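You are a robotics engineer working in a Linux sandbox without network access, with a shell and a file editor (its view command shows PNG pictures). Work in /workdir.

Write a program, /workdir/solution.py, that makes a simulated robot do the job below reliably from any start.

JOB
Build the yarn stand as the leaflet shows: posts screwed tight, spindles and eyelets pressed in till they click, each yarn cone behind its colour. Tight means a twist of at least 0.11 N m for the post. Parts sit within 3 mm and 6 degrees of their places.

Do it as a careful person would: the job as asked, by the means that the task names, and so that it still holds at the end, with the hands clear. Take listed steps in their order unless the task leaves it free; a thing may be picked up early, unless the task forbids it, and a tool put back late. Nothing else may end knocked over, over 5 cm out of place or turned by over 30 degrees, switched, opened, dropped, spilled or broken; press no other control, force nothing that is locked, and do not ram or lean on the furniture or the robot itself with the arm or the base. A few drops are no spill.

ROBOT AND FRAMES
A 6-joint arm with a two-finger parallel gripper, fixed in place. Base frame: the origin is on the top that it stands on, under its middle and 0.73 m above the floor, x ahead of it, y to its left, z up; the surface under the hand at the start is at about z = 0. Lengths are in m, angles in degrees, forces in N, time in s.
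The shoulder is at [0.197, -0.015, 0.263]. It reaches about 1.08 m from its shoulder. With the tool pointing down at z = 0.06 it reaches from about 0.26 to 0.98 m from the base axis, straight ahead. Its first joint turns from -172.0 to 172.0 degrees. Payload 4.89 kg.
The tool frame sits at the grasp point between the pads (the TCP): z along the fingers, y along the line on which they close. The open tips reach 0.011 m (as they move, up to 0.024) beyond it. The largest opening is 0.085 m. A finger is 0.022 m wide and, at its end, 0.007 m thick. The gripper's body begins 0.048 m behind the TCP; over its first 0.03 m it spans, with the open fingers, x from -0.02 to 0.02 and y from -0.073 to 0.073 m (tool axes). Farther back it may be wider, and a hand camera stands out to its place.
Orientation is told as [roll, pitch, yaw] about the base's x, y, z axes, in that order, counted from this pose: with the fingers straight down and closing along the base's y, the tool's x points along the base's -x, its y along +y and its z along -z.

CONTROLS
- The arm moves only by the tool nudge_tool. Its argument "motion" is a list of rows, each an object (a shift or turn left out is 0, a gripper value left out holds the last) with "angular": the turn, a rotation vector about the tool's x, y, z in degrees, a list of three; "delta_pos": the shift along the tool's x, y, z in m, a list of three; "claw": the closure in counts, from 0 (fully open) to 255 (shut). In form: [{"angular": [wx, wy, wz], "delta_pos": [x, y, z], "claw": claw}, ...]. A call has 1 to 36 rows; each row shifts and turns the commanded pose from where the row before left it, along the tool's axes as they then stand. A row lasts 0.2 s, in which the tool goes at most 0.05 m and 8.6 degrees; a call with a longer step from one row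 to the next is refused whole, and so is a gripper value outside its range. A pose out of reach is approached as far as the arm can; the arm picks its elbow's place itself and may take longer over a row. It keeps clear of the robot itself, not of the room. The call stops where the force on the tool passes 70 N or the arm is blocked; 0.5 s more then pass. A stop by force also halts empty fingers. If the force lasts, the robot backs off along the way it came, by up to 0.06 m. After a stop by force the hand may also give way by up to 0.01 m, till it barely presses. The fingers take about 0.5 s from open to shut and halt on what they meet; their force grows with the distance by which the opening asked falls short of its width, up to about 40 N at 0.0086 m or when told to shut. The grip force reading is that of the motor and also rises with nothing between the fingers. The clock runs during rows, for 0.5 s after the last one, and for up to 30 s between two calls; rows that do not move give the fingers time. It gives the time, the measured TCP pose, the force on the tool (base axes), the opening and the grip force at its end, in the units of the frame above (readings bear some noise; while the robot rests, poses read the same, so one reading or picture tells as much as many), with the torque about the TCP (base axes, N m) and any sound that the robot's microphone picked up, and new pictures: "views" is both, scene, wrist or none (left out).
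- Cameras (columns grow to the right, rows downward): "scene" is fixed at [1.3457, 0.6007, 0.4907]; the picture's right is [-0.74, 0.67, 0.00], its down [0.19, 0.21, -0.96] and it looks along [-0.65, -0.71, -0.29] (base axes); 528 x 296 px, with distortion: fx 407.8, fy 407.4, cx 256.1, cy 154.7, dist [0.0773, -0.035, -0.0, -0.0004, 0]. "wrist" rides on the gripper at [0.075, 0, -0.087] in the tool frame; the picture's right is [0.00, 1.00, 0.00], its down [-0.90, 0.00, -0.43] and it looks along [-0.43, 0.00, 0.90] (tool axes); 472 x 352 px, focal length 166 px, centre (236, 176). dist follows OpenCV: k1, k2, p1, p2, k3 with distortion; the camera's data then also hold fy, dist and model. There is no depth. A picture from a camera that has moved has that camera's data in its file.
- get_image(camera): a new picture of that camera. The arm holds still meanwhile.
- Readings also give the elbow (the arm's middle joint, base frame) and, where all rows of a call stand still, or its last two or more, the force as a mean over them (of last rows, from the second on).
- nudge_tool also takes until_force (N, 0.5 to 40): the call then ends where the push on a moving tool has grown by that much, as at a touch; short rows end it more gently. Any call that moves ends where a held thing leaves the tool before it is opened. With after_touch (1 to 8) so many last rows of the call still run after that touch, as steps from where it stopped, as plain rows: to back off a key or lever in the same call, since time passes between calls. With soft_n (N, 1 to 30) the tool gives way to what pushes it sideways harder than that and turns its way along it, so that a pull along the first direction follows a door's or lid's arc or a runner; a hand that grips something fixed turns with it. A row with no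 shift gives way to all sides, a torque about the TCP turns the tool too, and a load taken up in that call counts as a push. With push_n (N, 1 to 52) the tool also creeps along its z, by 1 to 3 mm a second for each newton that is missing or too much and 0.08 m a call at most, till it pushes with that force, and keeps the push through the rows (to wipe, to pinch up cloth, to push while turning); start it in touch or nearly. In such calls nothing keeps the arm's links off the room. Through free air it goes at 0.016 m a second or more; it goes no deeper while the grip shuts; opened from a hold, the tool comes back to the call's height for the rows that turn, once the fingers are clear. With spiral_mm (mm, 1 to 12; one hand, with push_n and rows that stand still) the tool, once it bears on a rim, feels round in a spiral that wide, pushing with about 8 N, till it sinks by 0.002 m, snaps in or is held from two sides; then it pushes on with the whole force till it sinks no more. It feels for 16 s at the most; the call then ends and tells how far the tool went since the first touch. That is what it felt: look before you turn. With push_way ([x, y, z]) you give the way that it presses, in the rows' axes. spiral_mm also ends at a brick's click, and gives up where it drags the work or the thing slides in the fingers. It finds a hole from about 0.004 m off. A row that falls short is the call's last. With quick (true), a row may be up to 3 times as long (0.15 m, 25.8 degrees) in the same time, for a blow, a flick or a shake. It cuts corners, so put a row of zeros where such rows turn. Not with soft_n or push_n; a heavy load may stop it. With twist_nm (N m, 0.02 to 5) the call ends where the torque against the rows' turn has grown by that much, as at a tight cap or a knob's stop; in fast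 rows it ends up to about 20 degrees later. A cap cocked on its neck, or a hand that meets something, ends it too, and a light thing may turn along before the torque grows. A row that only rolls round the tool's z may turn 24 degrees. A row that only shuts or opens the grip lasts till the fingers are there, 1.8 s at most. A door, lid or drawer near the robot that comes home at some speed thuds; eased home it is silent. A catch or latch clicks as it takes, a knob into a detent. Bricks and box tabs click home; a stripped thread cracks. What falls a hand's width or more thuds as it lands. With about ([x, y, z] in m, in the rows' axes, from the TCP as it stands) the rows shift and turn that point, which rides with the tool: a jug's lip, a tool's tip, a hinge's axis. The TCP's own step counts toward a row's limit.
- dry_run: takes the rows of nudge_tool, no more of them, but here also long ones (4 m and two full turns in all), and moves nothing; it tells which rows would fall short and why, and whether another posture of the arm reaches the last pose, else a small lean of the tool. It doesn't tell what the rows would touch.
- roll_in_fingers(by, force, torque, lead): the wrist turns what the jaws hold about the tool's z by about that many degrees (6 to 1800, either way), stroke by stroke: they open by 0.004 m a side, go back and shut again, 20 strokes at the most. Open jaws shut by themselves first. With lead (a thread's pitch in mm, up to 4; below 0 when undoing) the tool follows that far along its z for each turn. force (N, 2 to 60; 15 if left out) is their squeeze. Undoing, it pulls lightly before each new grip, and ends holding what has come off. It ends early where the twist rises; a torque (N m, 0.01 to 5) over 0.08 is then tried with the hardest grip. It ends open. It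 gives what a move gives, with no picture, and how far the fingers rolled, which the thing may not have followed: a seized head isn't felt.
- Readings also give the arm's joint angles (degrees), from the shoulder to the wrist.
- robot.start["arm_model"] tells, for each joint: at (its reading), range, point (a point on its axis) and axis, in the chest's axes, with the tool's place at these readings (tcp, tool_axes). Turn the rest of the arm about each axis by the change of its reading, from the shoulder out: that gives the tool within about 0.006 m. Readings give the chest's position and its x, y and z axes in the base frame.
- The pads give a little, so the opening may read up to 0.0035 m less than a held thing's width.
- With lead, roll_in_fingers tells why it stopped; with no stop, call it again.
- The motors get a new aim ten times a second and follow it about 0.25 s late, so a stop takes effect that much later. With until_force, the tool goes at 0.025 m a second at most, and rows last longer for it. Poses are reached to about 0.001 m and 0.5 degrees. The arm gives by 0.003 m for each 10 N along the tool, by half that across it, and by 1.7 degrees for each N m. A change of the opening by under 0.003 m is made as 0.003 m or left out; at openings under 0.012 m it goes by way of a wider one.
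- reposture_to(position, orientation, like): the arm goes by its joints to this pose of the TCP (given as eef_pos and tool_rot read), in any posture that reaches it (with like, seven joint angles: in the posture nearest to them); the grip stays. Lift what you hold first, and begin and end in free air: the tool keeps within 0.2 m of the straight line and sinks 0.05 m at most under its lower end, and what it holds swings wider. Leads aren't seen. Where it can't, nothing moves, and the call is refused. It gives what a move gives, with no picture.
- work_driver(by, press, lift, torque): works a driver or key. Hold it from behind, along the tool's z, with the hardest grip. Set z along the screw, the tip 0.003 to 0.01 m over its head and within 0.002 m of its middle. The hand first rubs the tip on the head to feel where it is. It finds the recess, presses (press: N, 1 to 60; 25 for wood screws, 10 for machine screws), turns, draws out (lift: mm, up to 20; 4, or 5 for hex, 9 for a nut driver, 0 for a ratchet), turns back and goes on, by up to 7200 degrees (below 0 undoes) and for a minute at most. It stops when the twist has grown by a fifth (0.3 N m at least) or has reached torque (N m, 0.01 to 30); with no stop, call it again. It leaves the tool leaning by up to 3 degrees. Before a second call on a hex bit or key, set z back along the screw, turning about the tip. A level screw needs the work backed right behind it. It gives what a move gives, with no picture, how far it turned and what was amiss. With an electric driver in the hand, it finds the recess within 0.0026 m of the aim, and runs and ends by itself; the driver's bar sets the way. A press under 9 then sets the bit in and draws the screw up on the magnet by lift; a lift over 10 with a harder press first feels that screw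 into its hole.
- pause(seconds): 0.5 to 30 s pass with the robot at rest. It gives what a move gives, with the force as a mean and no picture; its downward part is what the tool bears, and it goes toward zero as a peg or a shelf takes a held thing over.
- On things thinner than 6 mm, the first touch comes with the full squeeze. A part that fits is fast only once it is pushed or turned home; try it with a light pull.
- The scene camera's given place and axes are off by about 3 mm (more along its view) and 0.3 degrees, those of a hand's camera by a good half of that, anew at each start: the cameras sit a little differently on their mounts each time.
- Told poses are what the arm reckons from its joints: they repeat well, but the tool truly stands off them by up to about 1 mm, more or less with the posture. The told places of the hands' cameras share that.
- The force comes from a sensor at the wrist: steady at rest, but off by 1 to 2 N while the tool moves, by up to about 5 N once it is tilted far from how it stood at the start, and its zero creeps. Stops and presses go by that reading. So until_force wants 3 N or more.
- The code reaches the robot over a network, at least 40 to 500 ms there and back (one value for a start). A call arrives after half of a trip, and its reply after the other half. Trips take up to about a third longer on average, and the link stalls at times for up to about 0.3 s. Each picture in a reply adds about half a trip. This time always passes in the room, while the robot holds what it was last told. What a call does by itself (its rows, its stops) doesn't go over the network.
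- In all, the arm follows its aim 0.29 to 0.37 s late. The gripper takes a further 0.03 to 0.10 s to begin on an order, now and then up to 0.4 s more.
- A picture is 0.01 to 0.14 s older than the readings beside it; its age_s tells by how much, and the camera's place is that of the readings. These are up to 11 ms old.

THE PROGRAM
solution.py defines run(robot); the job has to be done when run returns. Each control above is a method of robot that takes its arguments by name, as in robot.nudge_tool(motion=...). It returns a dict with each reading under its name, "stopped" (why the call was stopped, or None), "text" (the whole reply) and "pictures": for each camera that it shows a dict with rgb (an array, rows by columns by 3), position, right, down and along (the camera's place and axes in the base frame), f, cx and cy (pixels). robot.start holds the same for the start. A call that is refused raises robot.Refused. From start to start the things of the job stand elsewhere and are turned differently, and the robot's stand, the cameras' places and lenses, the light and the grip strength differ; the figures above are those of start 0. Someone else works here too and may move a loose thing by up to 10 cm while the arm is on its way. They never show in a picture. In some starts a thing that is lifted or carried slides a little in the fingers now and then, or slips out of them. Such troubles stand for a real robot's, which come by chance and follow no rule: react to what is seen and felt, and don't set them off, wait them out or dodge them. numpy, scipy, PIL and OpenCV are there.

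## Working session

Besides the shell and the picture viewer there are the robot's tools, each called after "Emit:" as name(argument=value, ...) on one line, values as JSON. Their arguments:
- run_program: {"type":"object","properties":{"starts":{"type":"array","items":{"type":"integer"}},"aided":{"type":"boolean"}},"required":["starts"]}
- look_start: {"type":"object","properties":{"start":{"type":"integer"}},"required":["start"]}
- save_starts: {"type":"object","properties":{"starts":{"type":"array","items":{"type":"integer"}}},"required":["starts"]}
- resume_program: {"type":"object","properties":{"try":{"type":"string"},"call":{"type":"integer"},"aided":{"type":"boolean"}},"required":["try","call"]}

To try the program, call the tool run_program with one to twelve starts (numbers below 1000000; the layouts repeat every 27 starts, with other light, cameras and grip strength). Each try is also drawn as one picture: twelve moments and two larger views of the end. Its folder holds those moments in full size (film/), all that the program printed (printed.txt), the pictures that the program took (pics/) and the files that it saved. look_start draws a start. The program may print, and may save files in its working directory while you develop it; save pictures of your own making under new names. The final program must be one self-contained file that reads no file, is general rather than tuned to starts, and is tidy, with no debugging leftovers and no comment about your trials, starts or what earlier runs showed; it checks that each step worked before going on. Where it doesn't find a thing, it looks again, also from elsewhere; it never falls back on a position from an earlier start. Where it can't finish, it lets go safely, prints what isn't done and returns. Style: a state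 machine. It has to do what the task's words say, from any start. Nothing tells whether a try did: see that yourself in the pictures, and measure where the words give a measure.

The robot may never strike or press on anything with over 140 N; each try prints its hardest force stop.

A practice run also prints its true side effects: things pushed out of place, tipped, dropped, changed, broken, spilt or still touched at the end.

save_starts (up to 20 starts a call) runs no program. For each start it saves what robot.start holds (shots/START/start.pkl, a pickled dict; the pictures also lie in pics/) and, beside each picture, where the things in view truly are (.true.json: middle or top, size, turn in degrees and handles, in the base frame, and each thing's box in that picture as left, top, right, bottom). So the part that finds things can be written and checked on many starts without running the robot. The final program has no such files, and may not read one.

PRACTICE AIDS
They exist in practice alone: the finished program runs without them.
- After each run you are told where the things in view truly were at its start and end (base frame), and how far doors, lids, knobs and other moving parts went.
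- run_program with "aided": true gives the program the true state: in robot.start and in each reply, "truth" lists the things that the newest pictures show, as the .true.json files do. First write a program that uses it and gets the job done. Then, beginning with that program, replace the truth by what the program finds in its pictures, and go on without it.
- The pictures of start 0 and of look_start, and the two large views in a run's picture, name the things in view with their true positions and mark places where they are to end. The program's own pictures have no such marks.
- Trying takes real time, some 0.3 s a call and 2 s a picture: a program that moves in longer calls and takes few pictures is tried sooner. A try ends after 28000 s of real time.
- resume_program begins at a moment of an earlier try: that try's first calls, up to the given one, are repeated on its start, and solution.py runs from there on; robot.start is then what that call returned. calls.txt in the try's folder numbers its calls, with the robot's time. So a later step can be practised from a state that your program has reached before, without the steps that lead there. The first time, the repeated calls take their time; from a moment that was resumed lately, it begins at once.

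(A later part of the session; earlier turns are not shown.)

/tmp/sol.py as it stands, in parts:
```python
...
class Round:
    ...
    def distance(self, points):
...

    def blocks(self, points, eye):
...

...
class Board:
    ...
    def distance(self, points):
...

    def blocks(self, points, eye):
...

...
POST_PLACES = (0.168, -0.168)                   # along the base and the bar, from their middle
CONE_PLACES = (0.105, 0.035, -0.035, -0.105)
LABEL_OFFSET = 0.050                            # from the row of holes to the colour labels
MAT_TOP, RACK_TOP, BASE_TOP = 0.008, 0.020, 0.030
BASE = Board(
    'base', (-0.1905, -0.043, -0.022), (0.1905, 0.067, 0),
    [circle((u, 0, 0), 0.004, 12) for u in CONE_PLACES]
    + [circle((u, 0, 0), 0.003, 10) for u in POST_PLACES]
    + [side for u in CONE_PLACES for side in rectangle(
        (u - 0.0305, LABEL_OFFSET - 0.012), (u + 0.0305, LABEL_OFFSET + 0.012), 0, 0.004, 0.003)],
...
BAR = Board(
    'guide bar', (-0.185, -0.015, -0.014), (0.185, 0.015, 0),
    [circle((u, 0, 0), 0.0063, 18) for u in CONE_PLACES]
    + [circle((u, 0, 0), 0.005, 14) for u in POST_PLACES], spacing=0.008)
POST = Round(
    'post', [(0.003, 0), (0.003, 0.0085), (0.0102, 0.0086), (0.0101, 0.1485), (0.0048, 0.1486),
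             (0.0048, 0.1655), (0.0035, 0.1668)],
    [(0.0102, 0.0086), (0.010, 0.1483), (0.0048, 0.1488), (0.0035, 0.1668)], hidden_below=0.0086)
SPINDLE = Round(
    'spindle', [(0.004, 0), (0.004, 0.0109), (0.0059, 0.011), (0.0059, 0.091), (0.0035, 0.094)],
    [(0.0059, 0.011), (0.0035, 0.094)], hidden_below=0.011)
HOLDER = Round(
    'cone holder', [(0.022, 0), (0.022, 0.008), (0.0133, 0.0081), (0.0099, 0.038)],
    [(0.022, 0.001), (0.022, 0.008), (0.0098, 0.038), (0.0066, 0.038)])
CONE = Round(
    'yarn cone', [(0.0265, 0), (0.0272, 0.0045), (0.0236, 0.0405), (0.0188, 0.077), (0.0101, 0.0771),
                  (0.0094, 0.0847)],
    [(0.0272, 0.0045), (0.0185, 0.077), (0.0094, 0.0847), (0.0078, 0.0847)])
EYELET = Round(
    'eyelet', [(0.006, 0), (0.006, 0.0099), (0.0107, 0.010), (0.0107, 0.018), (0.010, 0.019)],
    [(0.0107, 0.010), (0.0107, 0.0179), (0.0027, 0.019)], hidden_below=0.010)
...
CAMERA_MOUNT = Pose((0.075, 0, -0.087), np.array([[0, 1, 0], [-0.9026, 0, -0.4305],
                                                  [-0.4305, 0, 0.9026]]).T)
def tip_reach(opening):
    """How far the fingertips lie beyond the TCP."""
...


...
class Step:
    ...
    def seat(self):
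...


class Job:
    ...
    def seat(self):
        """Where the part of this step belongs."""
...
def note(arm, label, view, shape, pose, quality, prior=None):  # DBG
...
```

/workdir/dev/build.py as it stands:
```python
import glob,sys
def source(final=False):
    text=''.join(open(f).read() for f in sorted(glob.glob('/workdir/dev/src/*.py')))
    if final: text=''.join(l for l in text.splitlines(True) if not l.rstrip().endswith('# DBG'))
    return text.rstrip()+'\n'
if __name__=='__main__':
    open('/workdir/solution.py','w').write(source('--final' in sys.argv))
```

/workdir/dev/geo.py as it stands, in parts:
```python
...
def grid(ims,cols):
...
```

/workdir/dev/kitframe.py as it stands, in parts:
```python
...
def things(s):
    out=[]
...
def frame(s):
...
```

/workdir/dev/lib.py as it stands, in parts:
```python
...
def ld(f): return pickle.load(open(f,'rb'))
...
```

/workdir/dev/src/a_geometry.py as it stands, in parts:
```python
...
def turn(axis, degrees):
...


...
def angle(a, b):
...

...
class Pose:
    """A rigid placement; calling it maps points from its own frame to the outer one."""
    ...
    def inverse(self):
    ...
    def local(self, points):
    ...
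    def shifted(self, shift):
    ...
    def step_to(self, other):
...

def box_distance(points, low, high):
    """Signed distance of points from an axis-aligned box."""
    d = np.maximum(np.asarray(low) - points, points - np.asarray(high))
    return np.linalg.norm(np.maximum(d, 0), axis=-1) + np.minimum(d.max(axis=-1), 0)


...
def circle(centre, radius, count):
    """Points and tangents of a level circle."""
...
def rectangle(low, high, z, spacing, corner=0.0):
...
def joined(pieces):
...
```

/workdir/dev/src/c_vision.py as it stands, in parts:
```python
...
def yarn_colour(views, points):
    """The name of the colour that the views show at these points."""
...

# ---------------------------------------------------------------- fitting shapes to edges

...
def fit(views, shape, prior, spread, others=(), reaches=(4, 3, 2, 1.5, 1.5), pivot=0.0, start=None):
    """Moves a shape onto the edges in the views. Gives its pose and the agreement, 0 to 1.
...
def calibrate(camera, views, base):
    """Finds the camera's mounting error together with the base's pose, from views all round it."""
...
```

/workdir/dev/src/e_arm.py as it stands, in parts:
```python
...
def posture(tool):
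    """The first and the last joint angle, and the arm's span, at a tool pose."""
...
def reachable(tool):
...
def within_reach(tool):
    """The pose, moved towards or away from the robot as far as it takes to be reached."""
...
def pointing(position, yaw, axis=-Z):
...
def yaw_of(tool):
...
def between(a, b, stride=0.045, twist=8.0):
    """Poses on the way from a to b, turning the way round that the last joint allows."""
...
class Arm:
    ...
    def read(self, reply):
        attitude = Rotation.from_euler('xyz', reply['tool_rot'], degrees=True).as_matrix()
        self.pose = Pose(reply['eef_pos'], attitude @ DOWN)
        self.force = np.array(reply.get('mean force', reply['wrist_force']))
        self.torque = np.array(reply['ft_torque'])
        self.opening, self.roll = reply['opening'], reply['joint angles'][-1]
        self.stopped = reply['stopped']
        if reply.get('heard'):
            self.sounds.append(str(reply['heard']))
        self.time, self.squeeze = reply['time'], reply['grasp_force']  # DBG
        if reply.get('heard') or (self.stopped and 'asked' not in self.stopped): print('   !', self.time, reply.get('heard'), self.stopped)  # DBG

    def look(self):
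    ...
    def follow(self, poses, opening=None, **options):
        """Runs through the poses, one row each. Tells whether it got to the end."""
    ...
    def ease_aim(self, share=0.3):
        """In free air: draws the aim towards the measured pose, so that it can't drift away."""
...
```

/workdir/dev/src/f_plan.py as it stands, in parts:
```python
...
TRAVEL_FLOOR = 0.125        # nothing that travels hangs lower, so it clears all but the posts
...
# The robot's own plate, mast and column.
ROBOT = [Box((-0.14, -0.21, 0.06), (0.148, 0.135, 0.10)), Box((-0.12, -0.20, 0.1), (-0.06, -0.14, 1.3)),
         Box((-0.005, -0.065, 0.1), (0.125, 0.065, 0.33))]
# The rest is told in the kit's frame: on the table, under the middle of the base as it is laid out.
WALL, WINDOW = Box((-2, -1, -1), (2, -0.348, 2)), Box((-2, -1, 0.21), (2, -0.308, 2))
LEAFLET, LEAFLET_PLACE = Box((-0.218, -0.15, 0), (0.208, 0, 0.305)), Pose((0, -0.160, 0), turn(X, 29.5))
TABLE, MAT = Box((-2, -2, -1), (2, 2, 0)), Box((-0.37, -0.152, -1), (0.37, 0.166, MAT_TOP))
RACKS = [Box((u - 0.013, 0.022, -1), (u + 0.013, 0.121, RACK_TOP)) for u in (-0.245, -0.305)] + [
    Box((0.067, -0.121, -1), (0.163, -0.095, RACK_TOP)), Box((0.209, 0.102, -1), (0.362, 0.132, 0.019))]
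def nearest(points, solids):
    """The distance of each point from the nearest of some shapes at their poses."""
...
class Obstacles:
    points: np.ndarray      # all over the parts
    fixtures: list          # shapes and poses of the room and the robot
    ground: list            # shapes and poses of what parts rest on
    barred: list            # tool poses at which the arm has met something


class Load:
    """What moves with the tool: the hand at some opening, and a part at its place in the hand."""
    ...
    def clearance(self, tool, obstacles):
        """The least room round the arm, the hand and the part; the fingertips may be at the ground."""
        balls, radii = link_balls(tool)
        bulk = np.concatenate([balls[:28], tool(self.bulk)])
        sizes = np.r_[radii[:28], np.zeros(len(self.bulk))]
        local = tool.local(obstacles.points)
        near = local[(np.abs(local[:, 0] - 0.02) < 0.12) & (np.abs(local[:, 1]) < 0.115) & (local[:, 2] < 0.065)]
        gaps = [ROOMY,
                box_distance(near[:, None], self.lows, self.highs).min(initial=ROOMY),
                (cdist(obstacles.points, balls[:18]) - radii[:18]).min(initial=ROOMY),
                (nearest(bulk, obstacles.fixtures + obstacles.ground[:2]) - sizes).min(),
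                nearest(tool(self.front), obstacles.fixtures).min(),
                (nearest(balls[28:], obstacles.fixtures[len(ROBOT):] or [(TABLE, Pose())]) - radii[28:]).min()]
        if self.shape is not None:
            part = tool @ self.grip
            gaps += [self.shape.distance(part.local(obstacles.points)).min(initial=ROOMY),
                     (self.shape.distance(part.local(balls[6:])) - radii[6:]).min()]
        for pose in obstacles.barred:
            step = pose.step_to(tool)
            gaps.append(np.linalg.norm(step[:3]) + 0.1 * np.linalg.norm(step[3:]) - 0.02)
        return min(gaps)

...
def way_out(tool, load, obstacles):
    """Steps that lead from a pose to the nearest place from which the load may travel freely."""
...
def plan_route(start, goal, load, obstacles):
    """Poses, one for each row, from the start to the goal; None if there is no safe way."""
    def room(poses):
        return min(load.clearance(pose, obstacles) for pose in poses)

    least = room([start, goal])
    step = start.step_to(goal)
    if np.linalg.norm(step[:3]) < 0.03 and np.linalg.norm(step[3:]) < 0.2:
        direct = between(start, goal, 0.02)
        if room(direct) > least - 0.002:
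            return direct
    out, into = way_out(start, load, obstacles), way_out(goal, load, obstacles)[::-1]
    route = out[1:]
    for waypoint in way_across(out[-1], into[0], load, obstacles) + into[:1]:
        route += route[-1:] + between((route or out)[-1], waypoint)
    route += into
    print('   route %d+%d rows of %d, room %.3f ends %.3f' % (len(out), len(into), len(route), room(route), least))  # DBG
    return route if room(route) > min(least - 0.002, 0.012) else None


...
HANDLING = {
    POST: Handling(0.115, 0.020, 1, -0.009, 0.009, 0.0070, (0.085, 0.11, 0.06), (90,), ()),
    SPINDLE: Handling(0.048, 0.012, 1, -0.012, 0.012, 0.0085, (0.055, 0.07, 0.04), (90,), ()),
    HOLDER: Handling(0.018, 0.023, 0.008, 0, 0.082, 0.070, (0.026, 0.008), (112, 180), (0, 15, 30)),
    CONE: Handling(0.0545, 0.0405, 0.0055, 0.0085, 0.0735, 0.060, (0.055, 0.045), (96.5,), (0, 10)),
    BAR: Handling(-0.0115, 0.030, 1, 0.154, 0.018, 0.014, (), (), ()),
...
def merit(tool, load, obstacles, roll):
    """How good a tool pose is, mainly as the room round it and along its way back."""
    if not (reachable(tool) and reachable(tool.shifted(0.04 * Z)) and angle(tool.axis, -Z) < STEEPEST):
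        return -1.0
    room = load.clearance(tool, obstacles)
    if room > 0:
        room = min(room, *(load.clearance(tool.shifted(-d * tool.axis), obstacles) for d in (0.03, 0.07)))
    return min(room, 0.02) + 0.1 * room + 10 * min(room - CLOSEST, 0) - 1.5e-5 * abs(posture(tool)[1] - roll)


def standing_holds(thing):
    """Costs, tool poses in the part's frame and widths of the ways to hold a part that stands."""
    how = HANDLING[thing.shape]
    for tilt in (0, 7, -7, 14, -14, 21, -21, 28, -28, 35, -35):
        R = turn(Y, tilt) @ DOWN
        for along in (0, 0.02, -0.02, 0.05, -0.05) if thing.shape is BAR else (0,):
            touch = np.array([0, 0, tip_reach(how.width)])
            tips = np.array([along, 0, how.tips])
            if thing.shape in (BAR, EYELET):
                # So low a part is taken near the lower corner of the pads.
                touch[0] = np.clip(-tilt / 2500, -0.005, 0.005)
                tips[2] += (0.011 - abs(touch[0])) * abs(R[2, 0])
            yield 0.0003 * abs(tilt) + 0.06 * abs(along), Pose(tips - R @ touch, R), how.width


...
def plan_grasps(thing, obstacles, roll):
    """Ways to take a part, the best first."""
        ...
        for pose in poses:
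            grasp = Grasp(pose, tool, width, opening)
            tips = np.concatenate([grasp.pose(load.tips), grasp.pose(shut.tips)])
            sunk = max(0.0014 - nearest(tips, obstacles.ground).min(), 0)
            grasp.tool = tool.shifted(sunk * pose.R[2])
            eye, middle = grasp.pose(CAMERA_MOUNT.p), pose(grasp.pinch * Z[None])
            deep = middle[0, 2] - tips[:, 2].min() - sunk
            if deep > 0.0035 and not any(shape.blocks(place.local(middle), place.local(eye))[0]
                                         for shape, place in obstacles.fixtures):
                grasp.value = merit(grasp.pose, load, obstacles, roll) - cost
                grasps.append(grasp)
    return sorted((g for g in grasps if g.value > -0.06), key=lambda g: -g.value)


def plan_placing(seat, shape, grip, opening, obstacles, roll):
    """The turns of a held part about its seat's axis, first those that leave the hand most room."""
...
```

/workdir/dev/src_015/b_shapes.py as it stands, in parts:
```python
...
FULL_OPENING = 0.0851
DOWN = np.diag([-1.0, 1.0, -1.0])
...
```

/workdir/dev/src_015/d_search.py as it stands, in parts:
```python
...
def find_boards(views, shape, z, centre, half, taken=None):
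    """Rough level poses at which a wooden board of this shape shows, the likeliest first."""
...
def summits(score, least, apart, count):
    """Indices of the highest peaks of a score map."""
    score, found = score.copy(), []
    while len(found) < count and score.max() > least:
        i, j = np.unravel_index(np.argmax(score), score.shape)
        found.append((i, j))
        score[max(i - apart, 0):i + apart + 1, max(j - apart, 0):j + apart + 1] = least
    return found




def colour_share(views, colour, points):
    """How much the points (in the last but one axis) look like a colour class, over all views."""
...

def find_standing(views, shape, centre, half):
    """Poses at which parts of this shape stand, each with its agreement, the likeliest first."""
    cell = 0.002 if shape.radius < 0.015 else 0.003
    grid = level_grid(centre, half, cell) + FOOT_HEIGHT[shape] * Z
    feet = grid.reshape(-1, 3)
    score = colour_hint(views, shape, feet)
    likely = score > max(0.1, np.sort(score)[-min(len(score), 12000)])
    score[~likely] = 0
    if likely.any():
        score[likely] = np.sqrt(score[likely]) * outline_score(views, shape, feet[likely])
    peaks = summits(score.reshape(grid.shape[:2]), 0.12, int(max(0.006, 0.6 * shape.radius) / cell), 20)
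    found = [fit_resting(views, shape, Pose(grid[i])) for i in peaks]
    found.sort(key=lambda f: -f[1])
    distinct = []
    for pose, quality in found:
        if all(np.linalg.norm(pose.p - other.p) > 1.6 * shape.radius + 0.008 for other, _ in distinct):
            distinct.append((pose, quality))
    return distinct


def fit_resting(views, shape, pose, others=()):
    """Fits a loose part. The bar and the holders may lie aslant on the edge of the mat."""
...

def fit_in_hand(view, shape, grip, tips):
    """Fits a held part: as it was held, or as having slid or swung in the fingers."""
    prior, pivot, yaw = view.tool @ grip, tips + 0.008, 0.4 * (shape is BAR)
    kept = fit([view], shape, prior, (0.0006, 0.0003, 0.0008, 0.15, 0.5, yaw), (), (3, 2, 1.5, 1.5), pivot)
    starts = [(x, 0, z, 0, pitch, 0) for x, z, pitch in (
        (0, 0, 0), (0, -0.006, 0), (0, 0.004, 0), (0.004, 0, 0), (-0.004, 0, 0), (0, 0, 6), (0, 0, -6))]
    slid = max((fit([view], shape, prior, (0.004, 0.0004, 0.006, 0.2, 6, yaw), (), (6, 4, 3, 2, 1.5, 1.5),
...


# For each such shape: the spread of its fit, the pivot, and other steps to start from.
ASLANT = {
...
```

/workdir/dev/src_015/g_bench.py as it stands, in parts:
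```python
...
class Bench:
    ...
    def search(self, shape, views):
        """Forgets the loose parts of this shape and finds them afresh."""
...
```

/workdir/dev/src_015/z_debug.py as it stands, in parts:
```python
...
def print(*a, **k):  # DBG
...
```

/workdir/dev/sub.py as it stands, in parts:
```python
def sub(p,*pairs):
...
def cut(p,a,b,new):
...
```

View /workdir/dev/v.png

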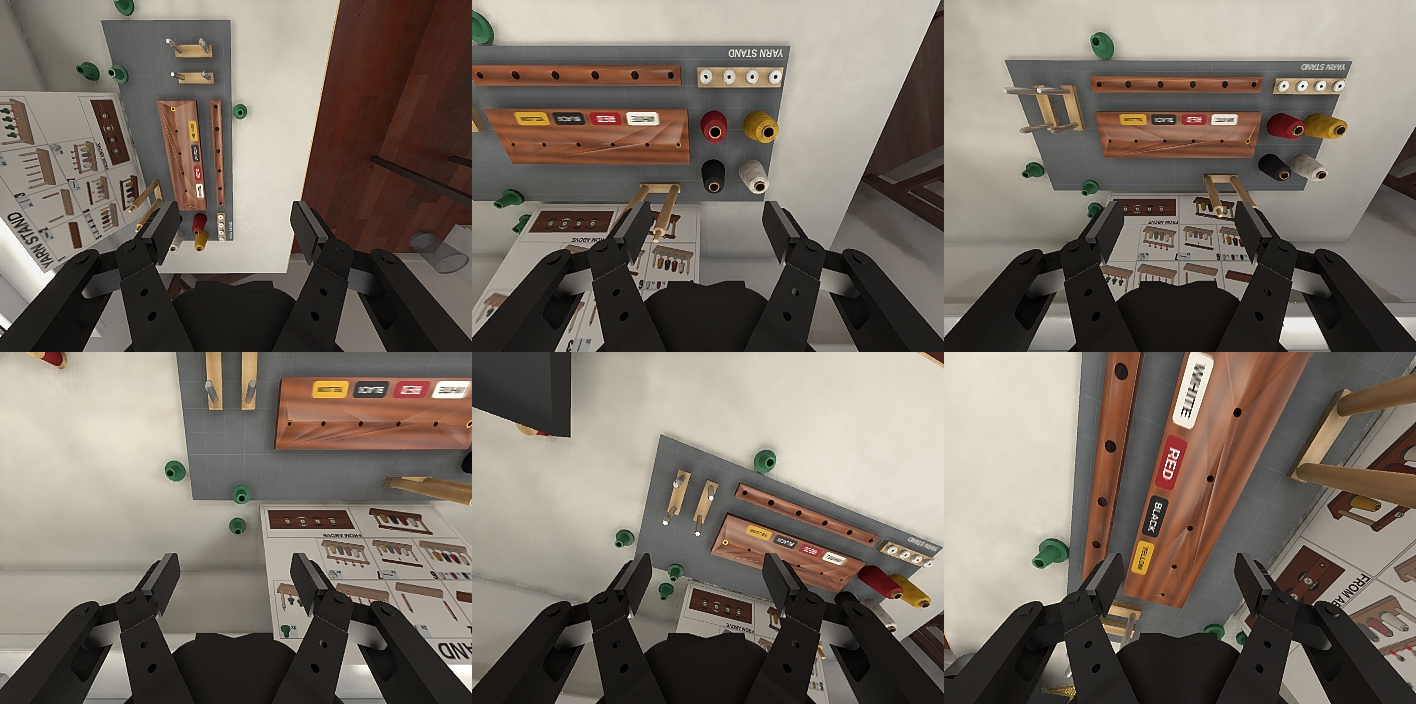

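```bash
cd /workdir; grep -h -B1 "CHECK FAILED" runs/015_*/log.txt | grep check | cut -c1-120; python - <<'E'
import re,glob,collections,numpy as np
H=collections.defaultdict(list);Q=collections.defaultdict(list)
for f in glob.glob('runs/015_*/log.txt'):
    cur=None;last=None
    for l in open(f):
        m=re.search(r'FIND (?:\w+ )??(post|spindle|cone holder|yarn cone|guide bar|eyelet) at',l)
        if m: cur=m.group(1)
        m=re.search(r'probe .* height (-?[\d.]+)',l)
        if m: H[cur].append(float(m.group(1)))
        m=re.search(r'check (.*) q ([\d.]+)',l)
        if m: Q[m.group(1)].append(float(m.group(2)))
for k,v in H.items(): print(k,sorted(collections.Counter(np.round(v).astype(int).tolist()).items()))
for k,v in Q.items(): print(k,np.percentile(v,[0,5,25,50,100]))
E
cat > dev/t_first.py <<'E'
from lib import *
from kitframe import frame
for s in range(27):
    o,R,T=frame(s); R3=np.eye(3); R3[:2,:2]=R
    kit=Pose((*o,0),R3)@Pose((0.005,0,0))
    st=ld(f'/workdir/shots/{s}/start.pkl')
    a=Pose(st['eef_pos'],Rotation.from_euler('xyz',st['tool_rot'],degrees=True).as_matrix()@DOWN)
    fx=[(b,Pose()) for b in ROBOT]+[(WALL,kit),(WINDOW,kit),(LEAFLET,kit@LEAFLET_PLACE)]
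    ob=Obstacles(np.zeros((1,3))+5,fx,[(TABLE,kit),(MAT,kit)],[])
    L=Load(FULL_OPENING)
    out=[]
    for g in [(0.52,-0.15,0.45),(0.46,-0.10,0.45)]:
        ps=[a]+between(a,pointing(g,0),0.03)
        c=[L.clearance(p,ob) for p in ps]
        out.append('%.3f min %.3f end %.3f'%(c[0],min(c),c[-1]))
    print(s,a.p.round(2),round(yaw_of(a)),kit.local(a.p).round(2),out)
E
cd dev; python t_first.py
```

```text
   #105 check eyelet q 0.77 [-0.56 -0.25  4.04  0.01 -0.28 -0.  ] err [-376.29 -122.07  167.23]
   #76 check guide bar q 0.24 [ 0.08  0.04 -2.7   0.04 -0.27 -0.35] err [-16.86 -13.42  18.13]
post [(4, 4), (5, 18), (6, 2), (8, 1), (9, 1)]
spindle [(1, 11), (2, 32), (3, 1), (4, 1), (5, 1), (6, 2), (7, 1), (10, 13), (11, 4), (14, 1)]
cone holder [(62, 10), (63, 27), (64, 4), (66, 1), (77, 1)]
yarn cone [(52, 9), (53, 29), (54, 4)]
guide bar [(3, 2), (4, 5), (5, 3), (9, 1), (12, 2), (14, 1), (15, 1), (16, 3), (17, 2), (18, 3), (19, 3), (20, 7)]
eyelet [(3, 11), (4, 18), (5, 3), (6, 3), (9, 15), (10, 51), (11, 50), (12, 78), (13, 75), (14, 215), (15, 14), (16, 12)]
post [0.72  0.723 0.77  0.8   0.88 ]
spindle [0.43   0.45   0.5475 0.66   0.85  ]
cone holder [0.55   0.591  0.6525 0.7    0.9   ]
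yarn cone [0.67   0.7105 0.7825 0.81   0.93  ]
guide bar [0.24  0.47  0.745 0.79  0.88 ]
eyelet [0.72   0.7355 0.77   0.805  0.87  ]
0 [ 0.13 -0.63  0.32] 0 [-0.41 -0.3   0.32] ['-0.078 min -0.078 end 0.040', '-0.078 min -0.078 end 0.040']
1 [0.54 0.19 0.29] 0 [-0.1   0.47  0.29] ['0.040 min 0.040 end 0.040', '0.040 min 0.040 end 0.040']
2 [ 0.45 -0.24  0.34] 0 [-0.14  0.09  0.34] ['0.040 min 0.040 end 0.040', '0.040 min 0.040 end 0.040']
3 [0.48 0.06 0.32] 0 [-0.16  0.39  0.32] ['0.040 min 0.040 end 0.040', '0.040 min 0.040 end 0.040']
4 [ 0.43 -0.24  0.3 ] 0 [-0.22  0.06  0.3 ] ['0.040 min 0.040 end 0.040', '0.040 min 0.040 end 0.040']
5 [ 0.22 -0.5   0.26] 0 [-0.42 -0.17  0.26] ['0.040 min 0.040 end 0.040', '0.040 min 0.040 end 0.040']
6 [ 0.43 -0.41  0.34] 0 [-0.16 -0.08  0.34] ['0.040 min 0.040 end 0.040', '0.040 min 0.040 end 0.040']
7 [ 0.53 -0.05  0.31] 0 [-0.06  0.22  0.31] ['0.040 min 0.040 end 0.040', '0.040 min 0.040 end 0.040']
8 [ 0.3  -0.54  0.26] 0 [-0.29 -0.21  0.26] ['0.014 min 0.014 end 0.040', '0.014 min 0.014 end 0.040']
9 [ 0.51 -0.25  0.32] 0 [-0.03  0.03  0.32] ['0.040 min 0.040 end 0.040', '0.040 min 0.040 end 0.040']
10 [ 0.17 -0.52  0.33] 0 [-0.37 -0.19  0.33] ['0.035 min 0.035 end 0.040', '0.035 min 0.035 end 0.040']
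11 [ 0.52 -0.32  0.34] 0 [-0.12 -0.04  0.34] ['0.040 min 0.040 end 0.040', '0.040 min 0.040 end 0.040']
12 [ 0.13 -0.53  0.29] 0 [-0.46 -0.2   0.29] ['0.024 min 0.024 end 0.040', '0.024 min 0.024 end 0.040']
13 [0.59 0.06 0.31] 0 [0.05 0.39 0.31] ['0.040 min 0.040 end 0.040', '0.040 min 0.040 end 0.040']
14 [ 0.49 -0.2   0.3 ] 0 [-0.15  0.08  0.3 ] ['0.040 min 0.040 end 0.040', '0.040 min 0.040 end 0.040']
15 [ 0.55 -0.26  0.35] 0 [-0.09  0.02  0.35] ['0.040 min 0.040 end 0.040', '0.040 min 0.040 end 0.040']
16 [0.45 0.06 0.33] 0 [-0.19  0.33  0.33] ['0.040 min 0.040 end 0.040', '0.040 min 0.040 end 0.040']
17 [ 0.44 -0.08  0.32] 0 [-0.24 -0.04  0.32] ['0.040 min 0.040 end 0.040', '0.040 min 0.040 end 0.040']
18 [ 0.44 -0.46  0.3 ] 0 [-0.2  -0.13  0.3 ] ['0.040 min 0.040 end 0.040', '0.040 min 0.040 end 0.040']
19 [ 0.24 -0.48  0.32] 0 [-0.35 -0.16  0.32] ['0.040 min 0.040 end 0.040', '0.040 min 0.040 end 0.040']
20 [ 0.51 -0.33  0.29] 0 [-0.08 -0.    0.29] ['0.040 min 0.040 end 0.040', '0.040 min 0.040 end 0.040']
21 [ 0.43 -0.11  0.28] 0 [-0.11  0.17  0.28] ['0.040 min 0.040 end 0.040', '0.040 min 0.040 end 0.040']
22 [ 0.25 -0.53  0.31] 0 [-0.39 -0.25  0.31] ['-0.029 min -0.029 end 0.040', '-0.029 min -0.029 end 0.040']
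23 [ 0.51 -0.34  0.35] 0 [ 0.02 -0.01  0.35] ['0.040 min 0.040 end 0.040', '0.040 min 0.040 end 0.040']
24 [ 0.57 -0.04  0.33] 0 [-0.07  0.29  0.33] ['0.040 min 0.040 end 0.040', '0.040 min 0.040 end 0.040']
25 [ 0.49 -0.08  0.32] 0 [-0.15  0.24  0.32] ['0.040 min 0.040 end 0.040', '0.040 min 0.040 end 0.040']
26 [ 0.32 -0.29  0.31] 0 [-0.32 -0.01  0.31] ['0.040 min 0.040 end 0.040', '0.040 min 0.040 end 0.040']
```

```bash
cd /workdir/dev; cat > src/g_bench.py <<'E'


# ---------------------------------------------------------------- what lies where

PLAUSIBLE, CERTAIN = 0.42, 0.55     # agreements
KIT = {POST: 2, SPINDLE: 4, HOLDER: 4, CONE: 4, BAR: 1, EYELET: 4}
OVERVIEWS = [(0.52, -0.15, 0.45), (0.42, -0.25, 0.48), (0.5, 0.2, 0.45), (0.7, -0.1, 0.42)]
# Viewpoints in the base's frame: x, y, z and the hand's yaw.
TOURS = [
    [(0.25, 0, 0.24, -90), (0, 0.02, 0.31, -90), (-0.27, -0.12, 0.27, -90), (-0.25, 0.1, 0.25, -70)],
    [(-0.3, -0.05, 0.24, -20), (-0.2, 0.22, 0.26, -120), (0.1, 0.25, 0.28, -90), (0.3, 0.1, 0.24, -30)],
    [(0.25, -0.08, 0.26, 0), (0, -0.05, 0.3, -130), (-0.4, -0.15, 0.26, -140), (-0.3, 0.1, 0.3, 170)],
]


@dataclass(eq=False)
class Thing:
    shape: object
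    pose: Pose                  # relative to the base once it is built in
    colour: str = ''
    built_in: bool = False


class Bench:
    """The room, the base and the parts, as the pictures show them."""

    def __init__(self, arm):
        self.arm, self.base, self.things, self.labels = arm, None, [], []
        self.room, self.floor, self.barred = [], [(TABLE, Pose())], []

    def pose_of(self, thing):
        return self.base @ thing.pose if thing.built_in else thing.pose

    def loose(self, shape):
        return [t for t in self.things if t.shape is shape and not t.built_in]

    def bar(self):
        return next(t for t in self.things if t.shape is BAR)

    def parts(self, *but):
        return [(t.shape, self.pose_of(t)) for t in self.things if t not in but]

    def screens(self, *but):
        """All that may hide a part from the camera."""
        return self.parts(*but) + self.floor[2:] + self.room + ROBOT[:1] + [(BASE, self.base)]

    def ground(self, *but):
        """All that a part may lie on."""
        boards = [(t.shape, t.pose) for t in self.loose(BAR) if t not in but]
        return self.floor + boards + ([(BASE, self.base)] if self.base else [])

    def obstacles(self, *but):
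        solids = self.parts(*but) + [(BASE, self.base or Pose(-Z))]
        return Obstacles(np.concatenate([pose(shape.skin) for shape, pose in solids]),
                         self.room, self.ground(*but), self.barred)

    # -------------------------------------------------- getting about

    def travel(self, goal, load, opening=None, but=()):
        """Goes to the goal, keeping clear of everything. Tells whether it got there."""
        arm = self.arm
        route = plan_route(arm.aim, goal, load, self.obstacles(*but))
        if route is None:
            return False
        route = [arm.aim] + route
        if arm.follow(route[1:], opening):
            arm.ease_aim()
            return True
        if not arm.lost_hold:
            here = int(np.argmin([distance_between(arm.pose, pose) for pose in route]))
            self.barred.append(route[min(here + 1, len(route) - 1)])
            arm.follow(route[max(here - 2, 0):here][::-1] or route[:1])
        return False

    def look_from(self, tool):
        """A picture from the nearest pose to that one at which the empty hand is in the clear."""
        roll = posture(tool)[1]
        tool = within_reach(tool @ Pose(R=turn(Z, np.clip(roll, -150, 150) - roll)))
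        load = Load(FULL_OPENING)
        self.travel(way_out(tool, load, self.obstacles())[-1], load, FULL_OPENING)
        return self.arm.look()

    def look_at(self, place, distance, bearing=None):
        """A picture of a place from the handiest pose, if need be with the camera at a bearing from it."""
        load, obstacles, options = Load(FULL_OPENING), self.obstacles(), []
        screens = self.room + ROBOT[:1] + [(s, pose) for s, pose in self.parts() if s.height > 0.05]
        for heading in range(0, 360, 30) if bearing is None else bearing + np.array([0, -20, 20, -45, 45]):
            for lean, farther in ((22, 0), (22, 0.05), (38, 0), (38, 0.06), (22, 0.12)):
                eye = place + (distance + farther) * turn(Z, heading) @ turn(Y, lean) @ Z
                hidden = any(s.blocks(pose.local([place + 0.02 * Z]), pose.local(eye))[0] for s, pose in screens)
                for yaw in heading + np.array([180, 90, -90]):
                    tool = pointing((0, 0, 0), yaw)
                    tool = tool.shifted(eye - tool(CAMERA_MOUNT.p))
                    if reachable(tool):
                        cost = (0.05 * hidden + 0.1 * farther + 0.0002 * lean + 0.004 * (yaw != heading + 180)
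                                + 4e-5 * abs(posture(tool)[1] - self.arm.roll)
                                + 0.0002 * abs(0 if bearing is None else heading - bearing))
                        options.append((cost - min(load.clearance(tool, obstacles), 0.025), tool))
        if not options:
            return self.look_from(pointing(place + distance * Z, 0))
        self.travel(min(options, key=lambda o: o[0])[1], load, FULL_OPENING)
        return self.arm.look()

    def tour(self, viewpoints):
        heading = np.degrees(np.arctan2(self.base.R[1, 0], self.base.R[0, 0]))
        return [self.look_from(pointing(self.base(v[:3]), heading + v[3])) for v in viewpoints]

    # -------------------------------------------------- the base

    def spot_base(self, view):
        """Searches a view for the base. Tells whether it is there."""
        others = [(t.shape, t.pose) for t in self.things if not t.built_in]
        found = [fit([view], BASE, pose, (0.01, 0.01, 0, 0, 0, 3), others)
                 for pose in find_boards([view], BASE, BASE_TOP, view.tool.p, 0.7)]
        pose, quality = max(found, key=lambda f: f[1], default=(None, 0))
        note(self.arm, 'spot base', view, BASE, pose, quality)  # DBG
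        if quality > 0.48:
            self.base = pose
        return quality > 0.48

    def refit_base(self, view):
        """Follows small moves of the base. Tells whether it is about where it was."""
        pose, quality = fit([view], BASE, self.base, (0.003, 0.003, 0, 0, 0, 1), self.parts())
        note(self.arm, 'base', view, BASE, pose, quality, self.base)  # DBG
        if quality > PLAUSIBLE:
            self.base = pose
        return quality > PLAUSIBLE

    def refit_built_in(self, thing, view):
        """Measures how a part that is built in sits within its play."""
        pose, quality = fit([view], thing.shape, self.pose_of(thing), (0.001, 0.001, 0.0003, 0.2, 0.1, 0.3),
                            self.parts(thing))
        note(self.arm, 'built in', view, thing.shape, pose, quality, self.pose_of(thing))  # DBG
        if quality > PLAUSIBLE:
            thing.pose = self.base.inverse() @ pose

    def furnish(self):
        """Lays out the room round the base."""
        kit = Pose(self.base.p * [1, 1, 0], self.base.R)
        self.room = [(WALL, kit), (WINDOW, kit), (LEAFLET, kit @ LEAFLET_PLACE)]
        self.floor = [(box, kit) for box in [TABLE, MAT] + RACKS]

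    def survey(self):
        """Finds the base and the parts, and calibrates the camera. Tells whether that worked."""
        for position in OVERVIEWS:
            overview = self.look_from(pointing(position, 0))
            if self.spot_base(overview):
                break
        else:
            return False
        self.furnish()
        views = [overview] + self.tour(TOURS[0])
        self.base, quality = calibrate(self.arm.camera, views, self.base)
        if quality < CERTAIN:
            return False
        self.furnish()
        for shape in KIT:
            self.search(shape, views)
        middle = pointing(self.base((-0.02, 0.02, 0.115)), 0)
        views += [self.look_from(middle @ Pose(R=turn(Z, roll - posture(middle)[1]))) for roll in (120, 0, -120)]
        self.base, quality = calibrate(self.arm.camera, views, self.base)
        self.labels = [yarn_colour(views, self.base(joined(rectangle(
            (u - 0.026, LABEL_OFFSET - 0.008), (u + 0.026, LABEL_OFFSET + 0.008), 0, 0.004))[0]))
            for u in CONE_PLACES]
        print('survey', self.base.p, '%.2f' % quality, self.labels, Pose().step_to(self.arm.camera.error) * 1000)  # DBG
        return quality > CERTAIN and len(set(self.labels)) == len(CONE_PLACES)

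    # -------------------------------------------------- the loose parts

    def standing(self, shape, views, centre, half):
        """Loose parts of this shape that the views show the right way up, the likeliest first."""
        screens = self.screens(*self.loose(shape))
        if shape is BAR:
            found = [fit_resting(views, BAR, pose, screens)
                     for pose in find_boards(views, BAR, 0.018, centre, half, self.base)]
            found.sort(key=lambda f: -f[1])
        else:
            found = find_standing(views, shape, centre, half, screens)
        print('   found', shape.name, ' '.join('%.2f(%.3f %.3f)' % (q, *p.p[:2]) for p, q in found[:KIT[shape] + 1]))  # DBG
        return [Thing(shape, pose, colour_of(views, shape, pose)) for pose, quality in found
                if quality > PLAUSIBLE and BASE.distance(self.base.local(pose.p) * [1, 1, 0]) > 0.004]

    def search(self, shape, views):
        """Forgets the loose parts of this shape and finds them afresh."""
        found = self.standing(shape, views, self.base.p, 0.7)
        self.things = [t for t in self.things if t not in self.loose(shape)]
        self.things += found[:KIT[shape] - sum(t.shape is shape for t in self.things)]

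    def refit(self, thing, view):
        """Measures a loose part in a close view. Tells whether it is about where it was."""
        pose, quality = fit_resting([view], thing.shape, thing.pose, self.screens(thing))
        note(self.arm, 'refit', view, thing.shape, pose, quality, thing.pose)  # DBG
        seen = quality > (CERTAIN if thing.shape is BAR else PLAUSIBLE)
        if seen:
            thing.pose = pose
        return seen

    def search_near(self, thing, view):
        """Looks for a part that stands near the place where it was. Tells whether it shows there."""
        for found in self.standing(thing.shape, [view], thing.pose.p, 0.3 if thing.shape is BAR else 0.14):
            if found.colour == thing.colour and all(np.linalg.norm(found.pose.p - t.pose.p) > 0.012
                                                    for t in self.loose(thing.shape) if t is not thing):
                thing.pose = found.pose
                return True
        return False
E
python - <<'E'
from sub import *
sub('a_geometry.py',("def box_distance(", '''def distance_between(a, b):
    """How far apart two poses of the hand are, with a turn counted by how far it moves the hand's sides."""
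    step = a.step_to(b)
    return np.linalg.norm(step[:3]) + 0.1 * np.linalg.norm(step[3:])


def box_distance('''))
sub('c_vision.py',("# ---------------------------------------------------------------- fitting shapes",'''def colour_of(views, shape, pose):
    """The colour of a yarn cone; other parts have none that matters."""
    return yarn_colour(views, pose(circle(0.077 * Z, 0.0145, 12)[0])) if shape is CONE else ''


# ---------------------------------------------------------------- fitting shapes'''))
sub('d_search.py',("    return found\n\n\n\n\n","    return found\n\n\n"),
 ("def find_standing(views, shape, centre, half):","def find_standing(views, shape, centre, half, others):"),
 ("fit_resting(views, shape, Pose(grid[i])) for","fit_resting(views, shape, Pose(grid[i]), others) for"))
cut('d_search.py','def fit_in_hand','# For each such shape','''def fit_in_hand(view, shape, grip, pinch):
    """Fits a held part as it was held, as having slid down, and as having swung in the fingers.

    Gives its pose in the tool's frame, the agreement, and whether it has moved.
    """
    prior, yaw = view.tool @ grip, 0.4 * (shape is BAR)
    fits = [(0, fit([view], shape, prior, (0.0004, 0.0003, 0.0004, 0.15, 0.4, yaw), (), (3, 2, 1.5, 1.5), pinch))]
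    for doubt, spread, pitches, depths in ((0.05, 0.4, (0,), (0, -0.004, -0.008, 0.004)),
                                           (0.10, 12, (0, 5, -5, 12, -12, 24, -24), (-0.001,))):
        fits += [(doubt, fit([view], shape, prior, (0.0004, 0.0003, 0.005, 0.15, spread, yaw), (),
                             (5, 3, 2, 1.5, 1.5), pinch, (0, 0, z, 0, pitch, 0)))
                 for z in depths for pitch in pitches if fits[0][1][1] + doubt < 0.85]
    doubt, (pose, quality) = max(fits, key=lambda f: f[1][1] - f[0])
    print('   in hand', ' '.join('%.2f' % max([f[1][1] for f in fits if f[0] == d], default=0) for d in (0, 0.05, 0.1)), doubt)  # DBG
    return view.tool.inverse() @ pose, quality, doubt > 0


''')
sub('e_arm.py',("        if reply.get('heard'):\n            self.sounds.append(str(reply['heard']))\n",
"""        self.lost_hold = 'left the tool' in (self.stopped or '')
        if reply.get('heard'):
            self.sounds.append(str(reply['heard']))
"""))
sub('f_plan.py',
("""ROBOT = [Box((-0.14, -0.21, 0.06), (0.148, 0.135, 0.10)), Box((-0.12, -0.20, 0.1), (-0.06, -0.14, 1.3)),
         Box((-0.005, -0.065, 0.1), (0.125, 0.065, 0.33))]""",
"""ROBOT = [(Box(low, high), Pose()) for low, high in (
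    ((-0.14, -0.21, 0.06), (0.148, 0.135, 0.10)), ((-0.12, -0.20, 0.1), (-0.06, -0.14, 1.3)),
    ((-0.005, -0.065, 0.1), (0.125, 0.065, 0.33)))]"""),
("    fixtures: list          # shapes and poses of the room and the robot\n","    room: list              # shapes and poses of the wall, the window and the leaflet\n"),
("""                (nearest(bulk, obstacles.fixtures + obstacles.ground[:2]) - sizes).min(),
                nearest(tool(self.front), obstacles.fixtures).min(),
                (nearest(balls[28:], obstacles.fixtures[len(ROBOT):] or [(TABLE, Pose())]) - radii[28:]).min()]""",
"""                (nearest(bulk, ROBOT + obstacles.room + obstacles.ground[:2]) - sizes).min(),
                nearest(tool(self.front), ROBOT + obstacles.room).min(),
                (nearest(balls[28:], obstacles.room + obstacles.ground[:1]) - radii[28:]).min()]"""),
("""        for pose in obstacles.barred:
            step = pose.step_to(tool)
            gaps.append(np.linalg.norm(step[:3]) + 0.1 * np.linalg.norm(step[3:]) - 0.02)
        return min(gaps)""","""        return min(gaps + [distance_between(pose, tool) - 0.015 for pose in obstacles.barred])"""),
("""    step = start.step_to(goal)
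    if np.linalg.norm(step[:3]) < 0.03 and np.linalg.norm(step[3:]) < 0.2:
""","""    if distance_between(start, goal) < 0.045:
"""),
("for shape, place in obstacles.fixtures):","for shape, place in ROBOT + obstacles.room):"),
("""        room = min(room, *(load.clearance(tool.shifted(-d * tool.axis), obstacles) for d in (0.03, 0.07)))""",
"""        room = min(room, *(load.clearance(tool.shifted(d), obstacles) for d in (0.02 * Z, -0.06 * tool.axis)))"""),
("def standing_holds(thing):",'''def backed_off(tool, opening, shape, part, gap):
    """The tool drawn back along its axis till the fingertips are that far from a part."""
    points = tool.local(part(shape.skin))
    depth = points[np.abs(points[:, 0]) < 0.03 + gap, 2].min(initial=tip_reach(opening))
    return tool.shifted(-(tip_reach(opening) + gap - depth) * tool.axis)


def standing_holds(thing):'''))
E
cat > t_plan.py <<'E'
# offline planner check on the true layouts
from lib import *
from kitframe import frame
import sol
class FakeArm: roll=0
def bench_of(s):
    o,R,T=frame(s); R3=np.eye(3); R3[:2,:2]=R
    b=Bench(FakeArm()); b.base=Pose((*o,0),R3)@Pose((0.005,0,BASE_TOP)); b.furnish()
    at=lambda u,v,z: Pose(b.base((u,v,z-BASE_TOP)))
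    b.things=[Thing(POST,at(u,-.108,.0114)) for u in (.08,.15)]+[Thing(SPINDLE,at(u,v,.01)) for u in(-.245,-.305) for v in (.037,.107)]
    b.things+=[Thing(EYELET,at(u,.117,.0102)) for u in (.225,.265,.305,.345)]
    b.things+=[Thing(CONE,at(u,v,.0084)) for u in (.24,.325) for v in (-.06,.04)]
    for t in T:
        if t['name']=='cone holder': b.things.append(Thing(HOLDER,Pose((*t['centre'][:2],max(t['centre'][2]-.019,0)))))
        if t['name']=='guide bar': b.things.append(Thing(BAR,Pose(np.array(t['centre'])+.007*Z,turn(Z,t['yaw']))))
    return b
def room(route,load,ob): return min(load.clearance(p,ob) for p in route)
if __name__=='__main__':
  for s in map(int,sys.argv[1:]):
    b=bench_of(s); aim=pointing(b.base((0,0,.25)),0); msgs=[]; t0=time.time(); rows=0
    steps=[(POST,u) for u in POST_PLACES]+[(sh,u) for sh in (SPINDLE,HOLDER,CONE) for u in CONE_PLACES]+[(BAR,0)]+[(EYELET,u) for u in CONE_PLACES]
    for sh,u in steps:
        L=sorted(b.loose(sh),key=lambda t:np.linalg.norm(t.pose.p-b.base.p))
        if not L: continue
        th=L[0]; G=plan_grasps(th,b.obstacles(th),posture(aim)[1])
        if not G: msgs.append(f'NOGRASP {sh.name} {b.base.local(th.pose.p).round(3)}'); b.things.remove(th); continue
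        g=G[0]; hov=within_reach(backed_off(g.pose,g.opening,sh,th.pose,.2 if sh is BAR else .025))
        r1=plan_route(aim,hov,Load(g.opening),b.obstacles())
        grip=g.tool.inverse(); seat=b.base@Pose((u,0,HANDLING[sh].seat))
        beside=[t for t in b.things if t.built_in and t.shape is not BAR and abs(t.pose.p[0]-u)<.01]
        S=plan_placing(seat,sh,grip,g.opening,b.obstacles(th,*beside),posture(g.pose)[1])
        if not S: msgs.append(f'NOPLACE {sh.name} {u}'); b.things.remove(th); continue
        tool=seat@S[0]@grip.inverse(); goal=within_reach(tool.shifted(max(HANDLING[sh].entry+.03,TRAVEL_FLOOR-seat.p[2])*Z))
        load=Load(g.width,sh,grip); ob=b.obstacles(th); r2=plan_route(g.pose.shifted(.02*Z),goal,load,ob)
        pv=Load(g.opening).clearance(tool,b.obstacles(th,*beside))
        m=f'{sh.name[:6]} v{g.value*1000:.0f} t{angle(g.pose.axis,-Z):.0f} sp{(g.opening-g.width)*500-1:.0f} pl{pv*1000:.0f}'
        a=room(r1,Load(g.opening),b.obstacles()) if r1 else -1; c=room(r2,load,ob) if r2 else -1
        rows+=len(r1 or [])+len(r2 or [])
        if min(g.value,pv,a,c)<.008 or angle(g.pose.axis,-Z)>1: msgs.append(m+f' r{a*1000:.0f}/{c*1000:.0f}')
        th.pose,th.built_in=b.base.inverse()@seat@S[0],True
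        aim=backed_off(tool,g.opening,sh,seat@S[0],.025)
    print(s,f'{time.time()-t0:.0f}s rows {rows}','; '.join(msgs),flush=True)
E
python - <<'E'
from kitframe import *
o,R,T=frame(3)
for t in T: print(t['name'],((np.array(t['centre'][:2])-o)@R-[.005,0]).round(3),t['centre'][2])
E
python t_plan.py 0 9
```

```text
cone holder [-0.402 -0.087] 0.019
yarn cone [ 0.325 -0.063] 0.051
cone holder [-0.158  0.192] 0.019
yarn cone [0.24  0.037] 0.051
cone holder [-0.263 -0.222] 0.019
yarn cone [ 0.24  -0.063] 0.051
cone holder [-0.255 -0.138] 0.027
yarn cone [0.325 0.037] 0.051
guide bar [-0.005  0.122] 0.015
post [ 0.15  -0.108] 0.095
post [ 0.08  -0.108] 0.095
cone spindle [-0.245  0.107] 0.057
cone spindle [-0.245  0.037] 0.057
cone spindle [-0.305  0.107] 0.057
cone spindle [-0.305  0.037] 0.057
eyelet [0.345 0.119] 0.02
0 12s rows 591 cone h v20 t7 sp9 pl22 r18/30; cone h v20 t7 sp9 pl13 r18/30; eyelet v22 t0 sp9 pl7 r28/31; eyelet v22 t0 sp9 pl7 r28/31; eyelet v22 t0 sp9 pl7 r28/31; eyelet v24 t0 sp9 pl7 r28/31
9 12s rows 551 spindl v16 t7 sp9 pl16 r28/32; cone h v12 t21 sp9 pl12 r-1000/30; eyelet v22 t0 sp9 pl7 r28/31; eyelet v22 t0 sp9 pl7 r28/31; eyelet v22 t0 sp9 pl7 r28/31; eyelet v24 t0 sp9 pl7 r28/31
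```

```bash
cd /workdir/dev; sed -i 's/if min(g.value,pv,a,c)<.008 or angle(g.pose.axis,-Z)>1:/if min(g.value,pv+.003,a,c)<.008 or angle(g.pose.axis,-Z)>8:/' t_plan.py; export OMP_NUM_THREADS=1; (python t_plan.py $(seq 0 13) > /tmp/p1.txt 2>&1 &  python t_plan.py $(seq 14 26) > /tmp/p2.txt 2>&1; wait); cat /tmp/p1.txt /tmp/p2.txt
```

```text
0 12s rows 591 
1 11s rows 651 yarn c v17 t14 sp9 pl23 r34/27
2 11s rows 562 yarn c v22 t0 sp9 pl19 r-1000/26; yarn c v19 t14 sp9 pl23 r34/27
3 11s rows 619 cone h v15 t14 sp9 pl18 r18/30; yarn c v18 t14 sp9 pl40 r27/30; yarn c v18 t21 sp9 pl33 r34/27; eyelet v18 t14 sp9 pl9 r29/30
4 12s rows 568 cone h v1 t21 sp9 pl12 r12/23; yarn c v16 t21 sp9 pl36 r34/30; yarn c v18 t21 sp9 pl33 r32/26; eyelet v18 t14 sp9 pl9 r29/31; NOGRASP eyelet [ 0.345  0.117 -0.02 ]
5 11s rows 639 yarn c v18 t14 sp9 pl40 r27/30; yarn c v18 t21 sp9 pl33 r34/27; eyelet v18 t14 sp9 pl9 r29/30
6 12s rows 557 cone h v24 t0 sp9 pl24 r-1000/30; yarn c v19 t14 sp9 pl23 r34/27
7 12s rows 586 
8 12s rows 585 cone h v18 t14 sp9 pl21 r18/30; yarn c v20 t14 sp9 pl23 r33/27
9 12s rows 551 cone h v12 t21 sp9 pl12 r-1000/30
10 12s rows 571 cone h v21 t7 sp9 pl13 r-1000/30
11 12s rows 620 cone h v24 t0 sp9 pl24 r-1000/29; yarn c v17 t14 sp9 pl23 r34/27
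12 11s rows 542 yarn c v22 t0 sp9 pl19 r-1000/26; yarn c v19 t14 sp9 pl23 r34/27
13 12s rows 545 cone h v20 t7 sp9 pl13 r-1000/30
14 12s rows 636 yarn c v17 t14 sp9 pl23 r34/27
15 11s rows 641 cone h v15 t21 sp9 pl12 r18/30; yarn c v17 t14 sp9 pl23 r34/27
16 11s rows 643 cone h v15 t21 sp9 pl12 r18/30; cone h v17 t21 sp9 pl4 r18/30; yarn c v17 t14 sp9 pl23 r34/27
17 12s rows 594 spindl v18 t14 sp9 pl14 r28/30; cone h v20 t14 sp9 pl21 r15/30; cone h v12 t21 sp9 pl12 r19/30; guide  v22 t0 sp9 pl40 r40/-1000
18 12s rows 608 cone h v24 t0 sp9 pl12 r-1000/30; yarn c v18 t14 sp9 pl40 r27/30; yarn c v18 t21 sp9 pl33 r34/27; eyelet v18 t14 sp9 pl9 r29/30
19 12s rows 576 yarn c v22 t0 sp9 pl19 r-1000/26; yarn c v19 t14 sp9 pl23 r34/27
20 12s rows 586 cone h v16 t21 sp9 pl12 r18/30; yarn c v20 t14 sp9 pl23 r33/27
21 12s rows 553 yarn c v22 t0 sp9 pl19 r-1000/26
22 12s rows 641 yarn c v17 t14 sp9 pl23 r34/27
23 10s rows 497 
24 12s rows 617 cone h v15 t21 sp9 pl12 r18/30; yarn c v18 t14 sp9 pl40 r27/30; yarn c v18 t21 sp9 pl33 r34/27; eyelet v18 t14 sp9 pl9 r29/30
25 14s rows 642 cone h v17 t14 sp9 pl21 r18/30; yarn c v18 t14 sp9 pl40 r27/30; yarn c v18 t21 sp9 pl33 r34/27; guide  v-11 t21 sp5 pl40 r40/30; eyelet v18 t14 sp9 pl9 r29/30
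26 11s rows 638 cone h v17 t14 sp9 pl5 r18/30; yarn c v17 t14 sp9 pl23 r34/27
```

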